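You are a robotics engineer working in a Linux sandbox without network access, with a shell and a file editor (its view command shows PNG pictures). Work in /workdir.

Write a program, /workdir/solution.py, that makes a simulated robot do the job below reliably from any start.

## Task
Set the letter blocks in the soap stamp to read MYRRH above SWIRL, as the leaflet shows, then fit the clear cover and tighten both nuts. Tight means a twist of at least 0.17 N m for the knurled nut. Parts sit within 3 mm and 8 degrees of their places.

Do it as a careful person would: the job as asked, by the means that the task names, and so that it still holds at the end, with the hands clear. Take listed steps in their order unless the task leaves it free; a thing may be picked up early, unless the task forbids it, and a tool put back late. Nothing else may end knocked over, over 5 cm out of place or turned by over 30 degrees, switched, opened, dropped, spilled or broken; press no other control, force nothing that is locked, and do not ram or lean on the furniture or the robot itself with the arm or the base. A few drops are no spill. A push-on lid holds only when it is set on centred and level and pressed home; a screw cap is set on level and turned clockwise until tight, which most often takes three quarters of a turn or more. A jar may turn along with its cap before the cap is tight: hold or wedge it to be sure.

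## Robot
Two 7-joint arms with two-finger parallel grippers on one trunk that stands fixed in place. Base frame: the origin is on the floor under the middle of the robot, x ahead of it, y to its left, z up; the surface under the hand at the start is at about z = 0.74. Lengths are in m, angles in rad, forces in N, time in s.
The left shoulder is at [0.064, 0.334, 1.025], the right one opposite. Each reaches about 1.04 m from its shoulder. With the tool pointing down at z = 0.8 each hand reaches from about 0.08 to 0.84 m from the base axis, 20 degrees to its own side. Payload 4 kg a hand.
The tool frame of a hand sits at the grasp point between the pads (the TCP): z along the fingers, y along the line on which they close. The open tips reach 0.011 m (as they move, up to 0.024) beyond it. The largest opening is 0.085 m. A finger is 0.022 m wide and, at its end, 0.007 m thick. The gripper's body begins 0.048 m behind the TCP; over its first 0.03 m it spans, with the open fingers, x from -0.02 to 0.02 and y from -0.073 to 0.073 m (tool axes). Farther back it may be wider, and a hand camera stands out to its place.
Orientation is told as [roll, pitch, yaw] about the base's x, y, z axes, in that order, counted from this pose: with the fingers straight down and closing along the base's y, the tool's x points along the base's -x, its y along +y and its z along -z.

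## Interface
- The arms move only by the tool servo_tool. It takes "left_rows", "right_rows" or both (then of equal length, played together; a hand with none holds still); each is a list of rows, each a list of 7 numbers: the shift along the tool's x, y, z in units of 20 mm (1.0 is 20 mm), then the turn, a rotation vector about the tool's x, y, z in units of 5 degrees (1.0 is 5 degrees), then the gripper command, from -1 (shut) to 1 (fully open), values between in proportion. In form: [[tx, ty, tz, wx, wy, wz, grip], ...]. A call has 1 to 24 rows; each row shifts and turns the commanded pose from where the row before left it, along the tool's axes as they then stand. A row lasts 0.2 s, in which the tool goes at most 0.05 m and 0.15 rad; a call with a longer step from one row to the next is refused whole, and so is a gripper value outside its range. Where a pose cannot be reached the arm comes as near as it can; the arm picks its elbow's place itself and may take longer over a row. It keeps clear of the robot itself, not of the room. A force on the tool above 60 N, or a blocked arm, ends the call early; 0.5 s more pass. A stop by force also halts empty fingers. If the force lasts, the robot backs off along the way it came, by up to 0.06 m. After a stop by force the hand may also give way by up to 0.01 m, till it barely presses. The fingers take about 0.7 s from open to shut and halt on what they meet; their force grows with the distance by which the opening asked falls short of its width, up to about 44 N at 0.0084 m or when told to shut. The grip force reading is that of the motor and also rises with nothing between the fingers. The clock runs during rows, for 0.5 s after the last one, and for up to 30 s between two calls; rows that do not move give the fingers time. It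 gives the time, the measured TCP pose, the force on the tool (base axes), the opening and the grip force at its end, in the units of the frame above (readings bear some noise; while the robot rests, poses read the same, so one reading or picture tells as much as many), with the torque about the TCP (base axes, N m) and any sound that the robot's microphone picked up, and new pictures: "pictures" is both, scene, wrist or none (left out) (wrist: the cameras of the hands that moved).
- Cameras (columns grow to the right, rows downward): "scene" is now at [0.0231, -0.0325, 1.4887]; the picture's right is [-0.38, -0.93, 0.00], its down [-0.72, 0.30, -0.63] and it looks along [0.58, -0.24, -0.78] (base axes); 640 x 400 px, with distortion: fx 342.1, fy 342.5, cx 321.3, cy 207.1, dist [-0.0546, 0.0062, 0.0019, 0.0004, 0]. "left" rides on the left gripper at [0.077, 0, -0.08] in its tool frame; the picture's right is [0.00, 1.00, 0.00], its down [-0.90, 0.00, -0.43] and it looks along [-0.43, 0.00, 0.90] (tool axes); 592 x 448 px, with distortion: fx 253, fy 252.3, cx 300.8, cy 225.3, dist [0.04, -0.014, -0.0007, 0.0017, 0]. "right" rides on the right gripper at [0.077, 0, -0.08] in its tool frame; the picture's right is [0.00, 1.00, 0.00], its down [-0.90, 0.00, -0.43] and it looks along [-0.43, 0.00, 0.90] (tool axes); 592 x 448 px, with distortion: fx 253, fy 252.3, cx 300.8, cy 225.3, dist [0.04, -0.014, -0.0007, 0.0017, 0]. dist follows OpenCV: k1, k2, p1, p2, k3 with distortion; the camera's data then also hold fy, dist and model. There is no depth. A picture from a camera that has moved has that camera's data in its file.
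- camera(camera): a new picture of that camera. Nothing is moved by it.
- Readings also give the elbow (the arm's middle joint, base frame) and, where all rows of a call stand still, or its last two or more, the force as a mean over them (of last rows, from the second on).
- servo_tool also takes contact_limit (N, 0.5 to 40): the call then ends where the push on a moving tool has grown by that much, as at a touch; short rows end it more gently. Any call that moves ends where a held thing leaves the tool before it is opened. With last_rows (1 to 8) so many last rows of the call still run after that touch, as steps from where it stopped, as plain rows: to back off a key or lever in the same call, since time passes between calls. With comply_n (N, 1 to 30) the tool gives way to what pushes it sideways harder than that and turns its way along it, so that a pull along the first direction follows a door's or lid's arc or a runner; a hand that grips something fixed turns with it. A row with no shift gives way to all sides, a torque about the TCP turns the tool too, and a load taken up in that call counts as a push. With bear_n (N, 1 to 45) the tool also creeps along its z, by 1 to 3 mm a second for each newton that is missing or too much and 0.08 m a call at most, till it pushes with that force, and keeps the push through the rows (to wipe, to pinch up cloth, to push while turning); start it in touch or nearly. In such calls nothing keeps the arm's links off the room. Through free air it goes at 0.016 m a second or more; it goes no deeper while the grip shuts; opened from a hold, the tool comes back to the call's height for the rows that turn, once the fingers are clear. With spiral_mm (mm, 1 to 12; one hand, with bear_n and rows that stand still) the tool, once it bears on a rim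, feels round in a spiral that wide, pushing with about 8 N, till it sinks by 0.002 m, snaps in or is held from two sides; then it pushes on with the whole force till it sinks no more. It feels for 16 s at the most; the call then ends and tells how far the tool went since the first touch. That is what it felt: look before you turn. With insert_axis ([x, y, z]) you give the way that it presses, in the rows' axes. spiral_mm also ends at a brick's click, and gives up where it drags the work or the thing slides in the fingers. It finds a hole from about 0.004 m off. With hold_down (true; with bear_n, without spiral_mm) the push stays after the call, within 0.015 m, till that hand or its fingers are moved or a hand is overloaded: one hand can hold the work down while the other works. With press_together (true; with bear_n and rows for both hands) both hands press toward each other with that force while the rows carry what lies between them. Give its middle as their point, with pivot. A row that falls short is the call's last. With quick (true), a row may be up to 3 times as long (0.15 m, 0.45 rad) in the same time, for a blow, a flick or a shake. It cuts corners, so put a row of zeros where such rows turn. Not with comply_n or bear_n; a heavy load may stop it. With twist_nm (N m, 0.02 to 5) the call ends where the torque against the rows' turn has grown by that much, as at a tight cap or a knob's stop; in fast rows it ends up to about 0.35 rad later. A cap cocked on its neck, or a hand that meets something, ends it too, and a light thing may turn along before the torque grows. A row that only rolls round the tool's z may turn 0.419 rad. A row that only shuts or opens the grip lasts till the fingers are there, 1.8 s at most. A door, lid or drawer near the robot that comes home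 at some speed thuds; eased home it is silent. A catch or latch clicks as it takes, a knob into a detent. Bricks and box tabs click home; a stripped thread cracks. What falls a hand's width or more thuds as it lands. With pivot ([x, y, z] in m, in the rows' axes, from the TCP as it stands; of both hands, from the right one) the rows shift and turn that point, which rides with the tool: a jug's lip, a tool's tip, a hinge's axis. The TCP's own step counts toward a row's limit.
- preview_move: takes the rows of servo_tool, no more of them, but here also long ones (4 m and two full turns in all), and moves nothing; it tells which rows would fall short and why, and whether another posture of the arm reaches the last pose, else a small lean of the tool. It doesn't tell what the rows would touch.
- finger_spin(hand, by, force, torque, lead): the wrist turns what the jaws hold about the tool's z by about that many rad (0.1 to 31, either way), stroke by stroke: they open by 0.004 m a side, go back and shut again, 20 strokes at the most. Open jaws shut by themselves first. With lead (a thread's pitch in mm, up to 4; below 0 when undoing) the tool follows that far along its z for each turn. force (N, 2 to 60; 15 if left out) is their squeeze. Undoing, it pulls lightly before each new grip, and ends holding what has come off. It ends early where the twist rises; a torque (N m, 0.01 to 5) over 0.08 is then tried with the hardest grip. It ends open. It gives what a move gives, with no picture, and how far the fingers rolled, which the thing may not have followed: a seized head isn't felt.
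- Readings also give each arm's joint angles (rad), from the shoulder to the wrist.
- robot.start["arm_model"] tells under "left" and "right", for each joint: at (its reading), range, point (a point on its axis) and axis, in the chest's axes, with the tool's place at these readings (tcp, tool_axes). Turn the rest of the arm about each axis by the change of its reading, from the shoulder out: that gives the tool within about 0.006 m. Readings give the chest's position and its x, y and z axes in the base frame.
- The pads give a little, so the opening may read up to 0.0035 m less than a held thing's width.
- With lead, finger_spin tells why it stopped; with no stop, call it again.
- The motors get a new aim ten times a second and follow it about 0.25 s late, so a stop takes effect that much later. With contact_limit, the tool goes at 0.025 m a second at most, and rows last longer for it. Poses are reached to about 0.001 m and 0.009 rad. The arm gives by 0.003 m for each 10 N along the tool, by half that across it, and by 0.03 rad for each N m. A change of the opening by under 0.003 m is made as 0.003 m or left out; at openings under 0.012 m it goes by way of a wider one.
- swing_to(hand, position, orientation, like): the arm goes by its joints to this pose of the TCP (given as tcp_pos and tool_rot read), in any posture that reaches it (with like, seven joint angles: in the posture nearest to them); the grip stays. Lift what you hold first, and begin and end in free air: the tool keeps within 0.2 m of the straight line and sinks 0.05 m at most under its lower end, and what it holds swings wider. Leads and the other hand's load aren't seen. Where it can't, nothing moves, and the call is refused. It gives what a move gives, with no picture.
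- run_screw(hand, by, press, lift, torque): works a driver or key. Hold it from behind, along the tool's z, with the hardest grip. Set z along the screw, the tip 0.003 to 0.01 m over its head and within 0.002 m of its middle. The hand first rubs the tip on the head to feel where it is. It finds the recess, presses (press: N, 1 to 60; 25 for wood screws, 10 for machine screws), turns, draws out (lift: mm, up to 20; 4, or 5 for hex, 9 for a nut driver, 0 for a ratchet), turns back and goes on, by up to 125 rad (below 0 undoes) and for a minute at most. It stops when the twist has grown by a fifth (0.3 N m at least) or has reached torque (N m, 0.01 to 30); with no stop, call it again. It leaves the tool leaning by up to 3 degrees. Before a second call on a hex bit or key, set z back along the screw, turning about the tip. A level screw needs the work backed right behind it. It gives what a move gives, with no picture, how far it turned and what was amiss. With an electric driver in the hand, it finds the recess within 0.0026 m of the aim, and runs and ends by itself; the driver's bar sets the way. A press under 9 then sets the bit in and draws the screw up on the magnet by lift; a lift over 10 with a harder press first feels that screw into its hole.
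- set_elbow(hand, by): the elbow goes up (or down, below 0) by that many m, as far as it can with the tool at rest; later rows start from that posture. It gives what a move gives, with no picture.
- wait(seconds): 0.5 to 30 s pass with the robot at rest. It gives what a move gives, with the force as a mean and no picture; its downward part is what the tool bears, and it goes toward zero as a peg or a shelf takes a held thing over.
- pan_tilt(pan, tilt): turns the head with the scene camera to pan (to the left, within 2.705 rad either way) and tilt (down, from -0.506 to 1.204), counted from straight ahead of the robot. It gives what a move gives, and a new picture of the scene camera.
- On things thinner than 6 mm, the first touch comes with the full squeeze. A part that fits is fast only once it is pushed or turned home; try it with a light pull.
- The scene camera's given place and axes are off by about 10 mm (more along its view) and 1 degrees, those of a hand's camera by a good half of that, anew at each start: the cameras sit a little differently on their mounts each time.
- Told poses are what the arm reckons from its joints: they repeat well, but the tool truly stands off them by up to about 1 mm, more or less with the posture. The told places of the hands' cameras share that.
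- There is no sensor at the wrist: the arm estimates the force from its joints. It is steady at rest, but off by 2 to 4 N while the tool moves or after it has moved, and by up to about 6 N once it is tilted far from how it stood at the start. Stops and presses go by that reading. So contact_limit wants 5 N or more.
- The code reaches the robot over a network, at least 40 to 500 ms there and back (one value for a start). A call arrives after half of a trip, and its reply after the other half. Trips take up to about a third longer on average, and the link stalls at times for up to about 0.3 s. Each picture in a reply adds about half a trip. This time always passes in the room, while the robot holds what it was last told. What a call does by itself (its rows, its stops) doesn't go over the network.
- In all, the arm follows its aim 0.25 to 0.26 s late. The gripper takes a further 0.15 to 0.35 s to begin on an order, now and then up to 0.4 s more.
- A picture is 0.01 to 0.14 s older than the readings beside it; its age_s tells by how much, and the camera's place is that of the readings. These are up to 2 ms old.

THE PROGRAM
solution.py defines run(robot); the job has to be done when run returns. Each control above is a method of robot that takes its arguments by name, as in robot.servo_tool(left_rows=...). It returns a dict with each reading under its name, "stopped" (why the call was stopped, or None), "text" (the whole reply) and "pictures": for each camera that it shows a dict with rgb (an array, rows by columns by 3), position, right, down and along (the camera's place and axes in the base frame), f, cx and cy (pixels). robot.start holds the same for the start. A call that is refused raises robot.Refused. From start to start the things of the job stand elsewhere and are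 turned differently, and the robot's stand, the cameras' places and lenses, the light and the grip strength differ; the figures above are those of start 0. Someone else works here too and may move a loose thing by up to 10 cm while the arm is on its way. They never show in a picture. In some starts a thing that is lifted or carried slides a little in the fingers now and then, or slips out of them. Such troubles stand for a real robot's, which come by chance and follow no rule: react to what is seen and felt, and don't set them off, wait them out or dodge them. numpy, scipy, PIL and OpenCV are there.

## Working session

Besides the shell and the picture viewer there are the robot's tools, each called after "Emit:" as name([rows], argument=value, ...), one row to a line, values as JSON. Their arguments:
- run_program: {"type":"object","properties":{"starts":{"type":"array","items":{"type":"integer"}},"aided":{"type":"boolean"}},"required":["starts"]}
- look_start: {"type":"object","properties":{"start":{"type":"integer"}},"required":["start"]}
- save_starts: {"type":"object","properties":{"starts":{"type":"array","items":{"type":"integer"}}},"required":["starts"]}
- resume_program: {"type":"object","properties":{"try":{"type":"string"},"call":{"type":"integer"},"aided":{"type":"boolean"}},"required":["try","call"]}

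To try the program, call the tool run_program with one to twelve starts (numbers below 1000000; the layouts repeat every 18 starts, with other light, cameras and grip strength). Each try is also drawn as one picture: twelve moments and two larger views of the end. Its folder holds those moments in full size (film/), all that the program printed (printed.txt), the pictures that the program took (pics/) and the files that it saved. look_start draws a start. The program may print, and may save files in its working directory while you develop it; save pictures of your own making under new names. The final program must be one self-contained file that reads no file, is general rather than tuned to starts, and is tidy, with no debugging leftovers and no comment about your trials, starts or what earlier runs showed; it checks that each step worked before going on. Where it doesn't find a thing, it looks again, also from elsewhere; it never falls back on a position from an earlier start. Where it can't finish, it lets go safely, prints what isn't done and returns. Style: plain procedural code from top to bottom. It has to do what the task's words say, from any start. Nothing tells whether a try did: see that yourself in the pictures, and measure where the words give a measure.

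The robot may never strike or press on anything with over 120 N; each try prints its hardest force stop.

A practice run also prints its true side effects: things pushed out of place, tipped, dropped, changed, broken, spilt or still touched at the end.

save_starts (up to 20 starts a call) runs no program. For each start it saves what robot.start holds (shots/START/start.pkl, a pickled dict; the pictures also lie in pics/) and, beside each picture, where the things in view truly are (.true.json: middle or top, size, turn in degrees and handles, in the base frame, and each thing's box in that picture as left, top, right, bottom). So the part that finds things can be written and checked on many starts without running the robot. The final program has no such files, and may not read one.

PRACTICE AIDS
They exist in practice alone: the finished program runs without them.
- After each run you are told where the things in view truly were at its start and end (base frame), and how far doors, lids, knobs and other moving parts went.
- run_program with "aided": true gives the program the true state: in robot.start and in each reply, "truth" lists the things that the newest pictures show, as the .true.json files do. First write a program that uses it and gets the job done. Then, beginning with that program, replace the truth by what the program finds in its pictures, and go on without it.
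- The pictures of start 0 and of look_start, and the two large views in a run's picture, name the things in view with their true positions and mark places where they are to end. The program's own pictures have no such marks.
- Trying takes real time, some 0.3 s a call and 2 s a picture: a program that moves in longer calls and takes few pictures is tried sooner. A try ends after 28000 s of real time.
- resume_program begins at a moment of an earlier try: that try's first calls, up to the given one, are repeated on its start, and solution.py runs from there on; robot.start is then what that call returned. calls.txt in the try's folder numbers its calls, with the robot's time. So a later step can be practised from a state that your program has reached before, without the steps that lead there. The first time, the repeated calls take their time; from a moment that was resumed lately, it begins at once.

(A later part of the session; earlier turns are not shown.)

View /workdir/dev/m.png

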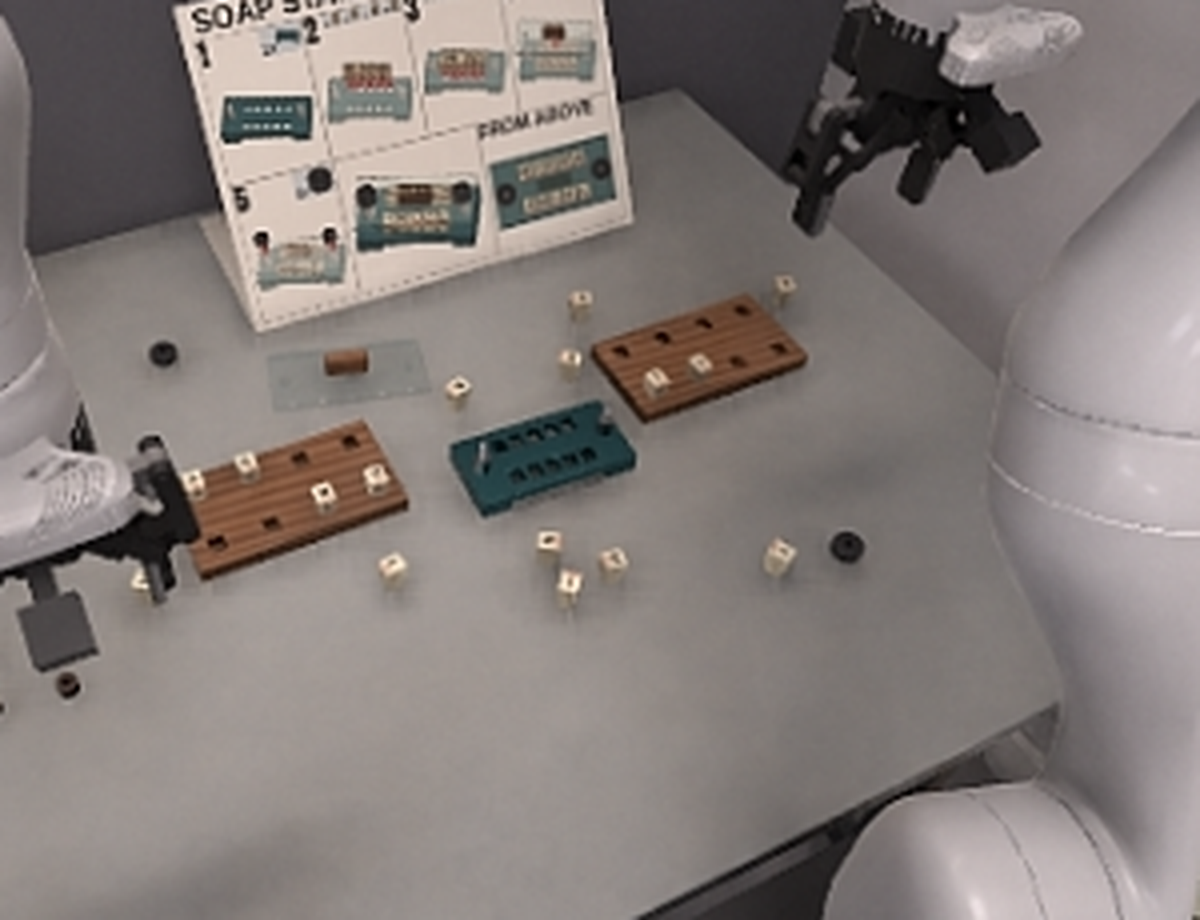

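```bash
cd /workdir && for i in 9 10 11 12; do echo "--- e$i"; cat dev/e$i.py; done | cut -c1-220; for r in 014 015 016 017; do echo "--- $r"; cut -c1-330 runs/${r}_start0/printed.txt | tail -14; done
```

```text
--- e9
def run(robot):
    begin(robot); state.grip['right'] = -1.0
    state.mount_error = np.array([3.37, -4.49, -1.51, -6.43, 9.63, 7.94]) * 1e-3
    body = level_place(0.487, -0.260, 0.758, np.radians(-21))
    set_opening(0.066, 'left'); set_opening(0.085, 'left')
    R = tool_frame(np.radians(-21 + 180), -0.55)
    q = (to_base(body, [0.062, 0.0, 0.002]), R)
    print(find_posture('left', [q]))
    set_opening(0, 'left')
    R = tool_frame(-np.pi / 2 - 0.2, -0.6)
    tip = to_base(body, [0.058, 0.0, 0.037])
    q = (tip - 0.012 * R[:, 2] + 0.010 * UP, R)
    tip = to_base(body, [0.012, 0.0, 0.047])
    R = tool_frame(-np.pi / 2 - 0.5, -0.75)
    q = (tip - 0.020 * R[:, 2] + 0.008 * UP, R)
    print(sw(raised(q, 0.08), 'left')); glide(raised(q, 0.008), 'left'); print(glide(raised(q, -0.015), 'left', step=0.003, contact_limit=6)); show('left', 'left')
    r = servo('left', [still_row('left')] * 8, bear_n=20, hold_down=True, insert_axis=list(R.T @ -UP)); txt(r); show('left', 'left')
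    look()
    for by in (0.5, 1.0):
        r = take_reading(robot.finger_spin(hand='right', by=by, force=15, torque=0.2, lead=1.0)); txt(r); show('spin'); print(joints('right'))
    for i in range(4):
        r = take_reading(robot.finger_spin(hand='right', by=12.5, force=15, torque=0.2, lead=1.0))
        txt(r); show('spin'); print(r['stopped'], joints('right')); look()
        if r['stopped']: break
    for tq in (0.2, 0.3, 0.45, 0.6, 0.8, 1.2):
        r = take_reading(robot.finger_spin(hand='right', by=2.0, force=15, torque=tq, lead=1.0))
        print('torque', tq); txt(r); show('spin')
    look()
--- e10
def run(robot):
    begin(robot); state.grip['right'] = -1.0
    state.mount_error = np.array([3.37, -4.49, -1.51, -6.43, 9.63, 7.94]) * 1e-3
    body = level_place(0.487, -0.260, 0.7589, np.radians(-21))
    centre = tool_place()[0]; centre[2] = 0.818
    set_opening(0.034)
    Z = lambda: round(tool_place()[0][2], 4)
    Fz = lambda: state.reading['right_wrist_force'][2]
    Tz = lambda: state.reading['right_torque'][2]
    for i in range(40):
        stud = to_base(body, STUDS[0]); centre[:2] = stud[:2]
        glide((centre.copy(), tool_frame(2.6))); log = [Z()]
        set_opening(0); log += [Z(), Fz(), Tz()]
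        d = 0.006
        glide((centre - d * UP, tool_frame(2.6))); log += ['|', Z(), Fz(), Tz()]
        glide((centre - d * UP, tool_frame(1.9))); log += ['|', Z(), Fz(), Tz()]
        glide((centre - d * UP, tool_frame(1.2))); log += ['|', Z(), Fz(), Tz()]
        s = state.reading.get('sound')
        glide((centre.copy(), tool_frame(1.2))); log += ['|', Z(), Fz(), Tz()]
        set_opening(0.034); log += ['|', Z(), Tz()]
        old = heading(body[1][:, 0])
        if i % 4 == 0 or i > 20:
            body, share, _ = fit_body(look(), body, [2], reaches=(14, 10, 8, 6, 4, 2))
        print(i, *log, 'body', body[0][:2].round(4), np.degrees(heading(body[1][:, 0])).round(1), round(share, 2), s)
        if abs(heading(body[1][:, 0]) - old) > 0.15 or share < 0.3: break
        centre[2] -= 0.00015
    glide(raised(state.aim['right'], 0.06)); look()
--- e11
def run(robot):
    begin(robot); state.grip['right'] = -1.0
    set_opening(0.04); glide(raised(state.aim['right'], 0.07))
    g = state.grip['right']
    def t(tag, row, n=20):
        out = []
        for sgn in (1, -1):
            p = tool_place(); servo('right', [[sgn * v for v in row] + [g]] * n); q = tool_place()
            out.append((((q[0] - p[0]) @ p[1]) * 1e3).round(1).tolist()); out.append(np.degrees(turn_between(p[1], q[1]) @ p[1]).round(1).tolist())
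        print(tag, 'want', (np.array(row) * n * [20, 20, 20, 5, 5, 5]).round(2).tolist(), 'got', *out)
    t('a', [0, 0, 0.004, 0, 0, 0]); t('b', [0, 0, 0.014, 0, 0, 0]); t('c', [0, 0, 0.104, 0, 0, 0])
    t('d', [0, 0, 0.004, 0, 0, -0.5]); t('e', [0, 0, 0.008, 0, 0, -0.5]); t('f', [0, 0, 0.014, 0, 0, -0.5]); t('g', [0, 0, 0.03, 0, 0, -0.5])
    t('h', [0, 0, 0.1, 0, 0, 0.004]); t('i', [0, 0, 0.1, 0, 0, 0.014]); t('j', [0.004, 0.004, 0.1, 0, 0, 0]); t('k', [0.0, 0.0, 0.1, 0.014, 0.024, 0]); t('l', [0, 0, 0, 0, 0, 0.024])
--- e12
def roll(angle, per=0.4, **opts):
    n = math.ceil(abs(angle) / per)
    r = servo('right', [[0, 0, 0, 0, 0, np.degrees(angle / n) / 5, state.grip['right']]] * n, **opts)
    return r
def run(robot):
    begin(robot); state.grip['right'] = -0.2
    state.mount_error = np.array([3.37, -4.49, -1.51, -6.43, 9.63, 7.94]) * 1e-3
    body = level_place(0.4727, -0.2684, 0.7589, np.radians(-13.6))
    centre = tool_place()[0]; centre[2] = 0.813
    Z = lambda: round(tool_place()[0][2], 4)
    Y = lambda: state.reading['right_tool_rot'][2]
    Fz = lambda: state.reading['right_wrist_force'][2]
    Tz = lambda: state.reading['right_torque'][2]
    def B():
        nonlocal body
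        body, share, _ = fit_body(look(), body, [2], reaches=(14, 10, 8, 6, 4, 2))
        return np.degrees(heading(body[1][:, 0])).round(1), round(share, 2)
    glide((centre, state.aim['right'][1]))
    for d, limit in ((0.011, 0.3), (0.011, 0.3), (0.011, 0.3), (0.016, 0.45), (0.016, 0.6), (0.02, 0.8)):
        glide((centre.copy(), tool_frame(2.0)))
        set_opening(0); log = [Z(), Fz(), Tz()]
        glide((centre - d * UP, tool_frame(2.0))); log += ['|', Z(), Fz(), Tz()]
        r = roll(1.2, per=0.05, twist_nm=limit); txt(r); log += ['|', Y(), Z(), Fz(), Tz()]
        r = take_reading(robot.wait(seconds=0.5)); log += ['|', Y(), Z(), Fz(), Tz()]
        state.aim['right'] = tool_place()
        set_opening(0.034); log += ['|', Y(), Z(), Fz(), Tz()]
        print(d, limit, *log, B())
        state.aim['right'] = tool_place()
        glide((centre, state.aim['right'][1])); print(Z())
    glide(raised(state.aim['right'], 0.06)); look()
--- 014
14 0.8186 0.8187 -0.7 -0.09 | 0.8186 13.0 -0.1 | 0.8185 14.2 0.01 | 0.8184 13.1 0.0 | 0.8184 -1.1 -0.02 | 0.8184 0.0 body [ 0.4832 -0.2619] -19.3 0.65 None
15 0.8187 0.8182 -0.2 -0.05 | 0.818 11.4 -0.05 | 0.8179 15.1 -0.05 | 0.8177 12.5 -0.17 | 0.818 0.3 -0.08 | 0.8181 0.01 body [ 0.4832 -0.2619] -19.3 0.65 None
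16 0.8181 0.8183 0.9 -0.04 | 0.8183 14.7 -0.04 | 0.8182 11.6 -0.15 | 0.8179 14.2 0.0 | 0.8181 0.1 -0.02 | 0.8181 -0.03 body [ 0.4825 -0.2627] -18.7 0.64 None
17 0.8181 0.8182 -0.4 -0.07 | 0.8181 13.4 -0.08 | 0.818 11.7 0.0 | 0.818 13.7 -0.01 | 0.8182 1.4 -0.11 | 0.8182 -0.12 body [ 0.4825 -0.2627] -18.7 0.64 None
18 0.8183 0.818 0.4 -0.02 | 0.818 14.2 -0.01 | 0.8179 13.8 -0.23 | 0.8181 13.9 0.04 | 0.8181 -0.4 0.04 | 0.8181 0.04 body [ 0.4825 -0.2627] -18.7 0.64 None
19 0.8181 0.8183 1.3 -0.01 | 0.8183 15.3 -0.03 | 0.8182 13.3 0.0 | 0.8181 14.6 -0.1 | 0.8181 -0.6 -0.15 | 0.8184 -0.06 body [ 0.4825 -0.2627] -18.7 0.64 None
20 0.8181 0.8182 0.3 -0.12 | 0.8181 14.1 -0.12 | 0.818 14.6 -0.06 | 0.8179 15.7 -0.08 | 0.8179 0.6 -0.09 | 0.8179 -0.1 body [ 0.4816 -0.263 ] -18.5 0.62 None
21 0.818 0.8182 0.2 -0.12 | 0.8182 13.1 -0.12 | 0.8179 14.8 -0.11 | 0.8181 12.8 -0.05 | 0.8177 0.8 -0.05 | 0.8177 -0.11 body [ 0.4806 -0.2636] -17.6 0.6 None
22 0.8178 0.8181 0.6 -0.04 | 0.818 14.0 -0.04 | 0.8179 12.8 -0.11 | 0.8178 11.3 -0.02 | 0.8176 1.2 -0.08 | 0.8188 -0.14 body [ 0.479  -0.2645] -16.6 0.63 None
23 0.8178 0.818 -0.9 -0.06 | 0.818 12.9 -0.08 | 0.8179 13.5 -0.1 | 0.8178 12.6 -0.17 | 0.8179 2.2 -0.04 | 0.8179 -0.06 body [ 0.4775 -0.2653] -15.8 0.66 None
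24 0.8183 0.8181 0.6 -0.12 | 0.8181 14.5 -0.12 | 0.8181 14.4 -0.09 | 0.8179 12.9 -0.12 | 0.8178 -0.4 -0.13 | 0.8179 -0.06 body [ 0.4759 -0.2663] -14.9 0.67 None
25 0.818 0.8183 -0.1 -0.05 | 0.8183 13.3 -0.05 | 0.8183 13.2 -0.02 | 0.8181 15.3 -0.01 | 0.8181 -0.3 -0.12 | 0.8181 -0.08 body [ 0.4745 -0.2672] -14.2 0.65 None
26 0.8185 0.8188 1.0 -0.07 | 0.8188 14.7 -0.09 | 0.8184 12.2 0.01 | 0.8182 12.5 -0.07 | 0.8183 3.0 -0.01 | 0.8184 -0.1 body [ 0.4727 -0.2684] -13.6 0.65 None
27 0.8179 0.8182 -0.2 -0.15 | 0.8181 14.0 -0.14 | 0.8182 11.9 -0.01 | 0.8178 11.3 0.17 | 0.8178 0.8 -0.04 | 0.8188 -0.13 body [ 0.4727 -0.2684] -13.6 0.0 None
--- 015
plain
[-0.9, -0.2, 0.2] [-0.9, -0.2, 0.6] [-0.7, 0.7, -0.1] [-0.7, 0.6, 0.2] [-0.8, 0.6, 0.5] [-1.0, 0.6, -0.3] [-0.9, 0.6, 0.1] [-0.9, 0.6, 0.4] [-0.9, 0.5, -0.6] [-0.8, 0.6, -0.1] [-0.8, 0.6, 0.1] [-0.8, 0.5, 0.4] 
turning
[-0.4, 0.2, 0.6] [-0.6, 0.6, 0.1] [-0.7, -0.4, 1.1] [-0.5, 0.0, 0.8] [-0.5, 0.2, 1.8] [-1.1, 0.1, 1.8] [-0.7, -0.2, 2.1] [-1.0, -0.2, 2.6] [-0.8, -0.2, 3.0] [-0.4, 0.0, 2.8] [-0.8, 0.8, 3.0] [-1.2, -0.1, 3.5] 
grip
[-1.0, -0.2, 4.0] [-0.8, -0.1, 3.2] [-0.8, -0.1, 3.5] [-0.8, -0.1, 3.8] [-0.8, -0.1, 3.3] [-0.8, -0.1, 3.6] [-0.8, -0.1, 3.9] [-0.4, 0.0, 4.0] [-0.7, -0.1, 3.2] [-0.7, -0.1, 3.5] [-0.7, -0.1, 3.8] [-0.7, -0.1, 4.1] 
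--- 016
a want [0.0, 0.0, 1.6, 0.0, 0.0, 0.0] got [-0.3, -0.2, 2.3] [-0.1, -0.0, -0.0] [0.2, 0.2, -1.9] [0.0, 0.0, 0.0]
b want [0.0, 0.0, 5.6, 0.0, 0.0, 0.0] got [0.0, 0.4, 6.4] [0.0, 0.0, 0.0] [0.2, -0.3, -6.5] [0.1, 0.0, 0.0]
c want [0.0, 0.0, 41.6, 0.0, 0.0, 0.0] got [0.1, 0.9, 42.4] [-0.1, -0.0, -0.0] [-1.2, -0.8, -42.6] [0.1, 0.0, 0.0]
d want [0.0, 0.0, 1.6, 0.0, 0.0, -50.0] got [0.9, 0.1, 1.7] [-0.2, -0.1, -50.2] [0.2, -0.1, -1.6] [0.1, 0.0, 50.0]
e want [0.0, 0.0, 3.2, 0.0, 0.0, -50.0] got [-0.5, 0.2, 4.1] [-0.3, -0.0, -49.7] [-0.4, 0.4, -3.7] [0.3, 0.0, 49.7]
f want [0.0, 0.0, 5.6, 0.0, 0.0, -50.0] got [0.3, -0.6, 5.7] [-0.3, -0.0, -49.9] [-0.1, -0.2, -5.5] [0.3, -0.1, 50.0]
g want [0.0, 0.0, 12.0, 0.0, 0.0, -50.0] got [0.1, -0.3, 11.7] [-0.3, 0.1, -49.9] [-0.2, 0.2, -12.1] [0.5, -0.1, 49.9]
h want [0.0, 0.0, 40.0, 0.0, 0.0, 0.4] got [0.4, 0.2, 40.1] [-0.1, 0.1, 0.5] [-0.4, -0.1, -40.8] [-0.0, -0.0, -0.5]
i want [0.0, 0.0, 40.0, 0.0, 0.0, 1.4] got [0.6, -0.2, 40.2] [-0.2, 0.1, 1.5] [-1.0, 0.6, -39.6] [0.1, -0.1, -1.5]
j want [1.6, 1.6, 40.0, 0.0, 0.0, 0.0] got [3.4, 2.2, 40.4] [0.0, 0.0, 0.0] [-3.3, -2.7, -40.2] [0.0, 0.0, 0.0]
k want [0.0, 0.0, 40.0, 1.4, 2.4, 0.0] got [1.3, -0.0, 40.2] [1.3, 2.2, 0.1] [0.4, -0.9, -40.3] [-1.3, -2.1, 0.0]
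l want [0.0, 0.0, 0.0, 0.0, 0.0, 2.4] got [-0.1, 0.3, 0.2] [-0.1, 0.1, 2.5] [0.3, -0.1, -0.1] [0.1, -0.0, -2.5]
--- 017
0.011 0.3 0.8128 0.3 0.0 | 0.8127 25.8 0.0 | 1.478 0.8085 -0.6 -0.09 | 1.482 0.8085 0.2 -0.19 | 1.482 0.8084 0.3 -0.11 (np.float64(-14.6), np.float64(0.62))
0.8126
   | stopped in row 3 (right hand): the torque grew by the amount asked; the commanded pose is now the measured one
0.011 0.3 0.8129 -0.8 -0.1 | 0.8129 25.4 0.0 | 1.906 0.812 -0.3 -0.12 | 1.908 0.8121 0.0 -0.26 | 1.901 0.8121 -0.3 -0.1 (np.float64(-14.3), np.float64(0.62))
0.8131
   | stopped in row 5 (right hand): the torque grew by the amount asked; the commanded pose is now the measured one
0.016 0.45 0.813 0.8 -0.23 | 0.8086 29.9 -0.2 | 1.819 0.8072 0.1 -0.01 | 1.821 0.8072 -0.1 -0.17 | 1.82 0.807 -0.5 -0.17 (np.float64(-20.6), np.float64(0.63))
0.8125
   | 
0.016 0.6 0.8131 2.3 -0.22 | 0.8085 27.8 -0.22 | 0.815 0.8071 23.6 0.3 | 0.81 0.8071 22.3 0.05 | 0.808 0.8072 -0.3 -0.14 (np.float64(-20.6), 0.0)
0.8062
   | stops so far: 1, the hardest at 61 N
0.02 0.8 0.807 9.6 -0.07 | 0.8071 6.6 -0.35 | 0.801 0.8071 3.7 0.09 | 0.801 0.8071 1.3 -0.05 | 0.801 0.8062 -1.4 -0.12 (np.float64(-20.6), 0.0)
0.8137
```

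```bash
cd /workdir && cat dev/e13.py | cut -c1-220; cut -c1-420 runs/018_start0/printed.txt | tail -24; echo; cat dev/e8.py | cut -c1-200; cut -c1-420 runs/012_start0/printed.txt | tail -14; cut -c1-420 runs/013_start0/printed.txt | head -12; head -5 runs/018_start0/calls.txt | cut -c1-200; ls runs/018_start0
```

```text
def roll(angle, per=0.4, **opts):
    n = math.ceil(abs(angle) / per)
    return servo('right', [[0, 0, 0, 0, 0, np.degrees(angle / n) / 5, state.grip['right']]] * n, **opts)
def rel():
    th = state.robot.camera(camera='right')['truth']
    th = th['things'] if isinstance(th, dict) else th
    b = [t for t in th if t['name'] == 'stamp body']; n = [t for t in th if t['name'] == 'knurled nut' and t['centre'][2] > 0.78]
    return (b[0]['yaw'], n[0]['yaw'], (n[0]['yaw'] - b[0]['yaw'] + 180) % 360 - 180, n[0]['centre'][2]) if b and n else None
def run(robot):
    begin(robot); state.grip['right'] = -0.2
    body = level_place(0.4735, -0.2705, 0.7589, np.radians(-13.6))
    centre = tool_place()[0]; centre[2] = 0.811
    Tz = lambda: state.reading['right_torque'][2]
    glide((centre, state.aim['right'][1])); glide((centre, tool_frame(0.9)))
    set_opening(0.03, 'left')
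    R = tool_frame(-np.pi / 2 - 0.2, -0.65)
    tip = to_base(body, [0.058, 0.0, 0.033])
    q = (tip - 0.019 * R[:, 2] + 0.004 * UP, R)
    print(sw(raised(q, 0.08), 'left')); print(glide(q, 'left', contact_limit=6)); set_opening(0, 'left'); show('left', 'left')
    print(rel())
    for tq in (0.1, 0.17, 0.25):
        glide((centre, tool_frame(0.9)))
        r = take_reading(robot.finger_spin(hand='right', by=1.5, force=40, torque=tq)); txt(r); print(tq, rel(), tool_place()[0]); state.aim['right'] = tool_place(); state.grip['right'] = -0.15
    glide((centre, tool_frame(1.2))); free = []
    for i in range(14): roll(0.08); free.append(Tz())
    state.aim['right'] = tool_place(); glide((centre, tool_frame(1.2))); set_opening(0); held = []
    for i in range(14): r = roll(0.08); held.append(Tz())
    txt(r)
    print(free, np.mean(free)); print(held, np.mean(held[2:])); print(rel()); show('r'); show('l', 'left')
    set_opening(0.035); print(rel())
    r = take_reading(robot.finger_spin(hand='right', by=1.5, force=60, torque=0.8)); txt(r); print(rel())
True
True
left t 529.9 p [0.532, -0.2731, 0.8112] rot [-0.002, -0.648, -1.768] F [0.0, 1.8, -0.7] T [-0.28, -0.19, 0.07] w 0.0056 gf 42.4
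(-13.0, -35.0, -22.0, 0.791)
   | fingers rolled: 0.035 / strokes: 2 / stopped: the twist at the wrist rose to the torque asked for
0.1 (-13.0, -38.0, -25.0, 0.791) [ 0.4178 -0.2531  0.8115]
   | fingers rolled: 0.035 / strokes: 2 / stopped: the twist at the wrist rose to the torque asked for
0.17 (-13.0, -45.0, -32.0, 0.791) [ 0.4183 -0.253   0.8119]
   | fingers rolled: 0.035 / strokes: 2 / stopped: the twist at the wrist rose to the torque asked for
0.25 (-13.0, -56.0, -43.0, 0.791) [ 0.4176 -0.2518  0.8114]
   | 
[-0.16, -0.14, -0.11, -0.13, -0.09, -0.12, -0.11, -0.17, -0.15, -0.13, -0.06, -0.16, -0.16, -0.16] -0.13214285714285715
[0.18, 0.15, 0.16, 0.14, 0.04, 0.26, 0.31, 0.37, 0.42, 0.38, 0.31, 0.36, 0.08, 0.02] 0.23750000000000002
(-15.0, -73.0, -58.0, 0.791)
r t 614.6 p [0.4163, -0.2516, 0.8109] rot [0.002, 0.003, 0.091] F [-1.3, 3.2, -0.3] T [0.18, 0.5, 0.02] w 0.0244 gf 43.3
l t 614.6 p [0.5338, -0.2733, 0.8112] rot [0.004, -0.649, -1.766] F [4.4, -1.7, -2.4] T [-0.39, 0.03, -0.04] w 0.0056 gf 42.5
(-15.0, -73.0, -58.0, 0.791)
   | fingers rolled: 1.501 / strokes: 2
(-22.0, -83.0, -61.0, 0.791)

def roll(angle, **opts):
    n = math.ceil(abs(angle) / 0.4)
    return servo('right', [[0, 0, 0, 0, 0, np.degrees(angle / n) / 5, state.grip['right']]] * n, **opts)
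def run(robot):
    begin(robot); state.grip['right'] = -1.0
    state.mount_error = np.array([3.37, -4.49, -1.51, -6.43, 9.63, 7.94]) * 1e-3
    print(state.arms['right']['range'])
    show('start'); print(joints('right'))
    for i in range(16):
        set_opening(0.033)
        r = roll(joints('right')[6] - 1.6); show('back'); print(joints('right'))
        set_opening(0); show('shut')
        r = roll(3.2, bear_n=15, twist_nm=0.15); txt(r); show('turn'); print(joints('right'))
        if i % 4 == 3: look()
        if r['stopped']: break
    look()
    for i in range(30):
        r = roll(0.06, bear_n=25); txt(r); show('more')
    look()
    state.aim['right'] = tool_place()
    set_opening(0.04); show('open'); glide(raised(tool_place(), 0.06)); look()
   | fingers rolled: 2.007 / strokes: 2
spin t 444.1 p [0.4307, -0.2348, 0.8143] rot [0.009, 0.009, -0.25] F [1.0, 1.2, -0.8] T [-0.24, 0.31, -0.04] w 0.0376 gf 0.2
torque 0.45
   | fingers rolled: 2.007 / strokes: 3
spin t 476.1 p [0.4293, -0.2346, 0.8149] rot [0.009, -0.005, 0.375] F [1.2, 0.0, -0.8] T [-0.05, 0.24, -0.08] w 0.0376 gf 0.0
torque 0.6
   | fingers rolled: 2.007 / strokes: 3
spin t 499.4 p [0.4293, -0.2346, 0.815] rot [0.007, -0.002, 0.494] F [1.3, 1.5, 0.3] T [-0.21, 0.33, -0.09] w 0.0372 gf 0.1
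torque 0.8
   | fingers rolled: 2.007 / strokes: 3
spin t 522.3 p [0.4288, -0.2338, 0.8148] rot [0.005, -0.007, 0.604] F [0.9, -0.3, -2.0] T [0.1, 0.16, -0.1] w 0.0372 gf 0.0
torque 1.2
   | fingers rolled: 2.007 / strokes: 2
spin t 538.0 p [0.4291, -0.2327, 0.8146] rot [0.002, -0.007, -0.338] F [1.0, 2.3, -1.1] T [-0.37, 0.22, -0.1] w 0.0372 gf 0.0
[ 0.222  0.527 -0.024  2.033  0.028  0.585 -0.801]
0 145.8 T -0.13 -0.08 -0.12 0.02 F 20.9 21.4 z 0.816 body [ 0.4854 -0.2599] -20.6 0.63 None [ 0.396 -1.836]
1 158.5 T -0.09 -0.02 -0.07 -0.03 F 19.0 21.8 z 0.8069 body [ 0.4854 -0.2599] -20.6 0.63 None [ 0.41  -1.775]
2 169.5 T -0.03 0.03 0.17 0.02 F 18.5 19.6 z 0.807 body [ 0.4854 -0.2599] -20.6 0.63 None [ 0.438 -1.758]
3 181.2 T -0.13 0.14 0.11 -0.13 F 17.6 20.3 z 0.8069 body [ 0.4854 -0.2599] -20.6 0.0 None [ 0.466 -1.749]
1 2.7 s swing_to
2 4.6 s servo_tool
3 10.9 s swing_to
4 12.5 s servo_tool
5 13.0 s camera
calls.txt
film
film.png
pics
printed.txt
solution.py
```

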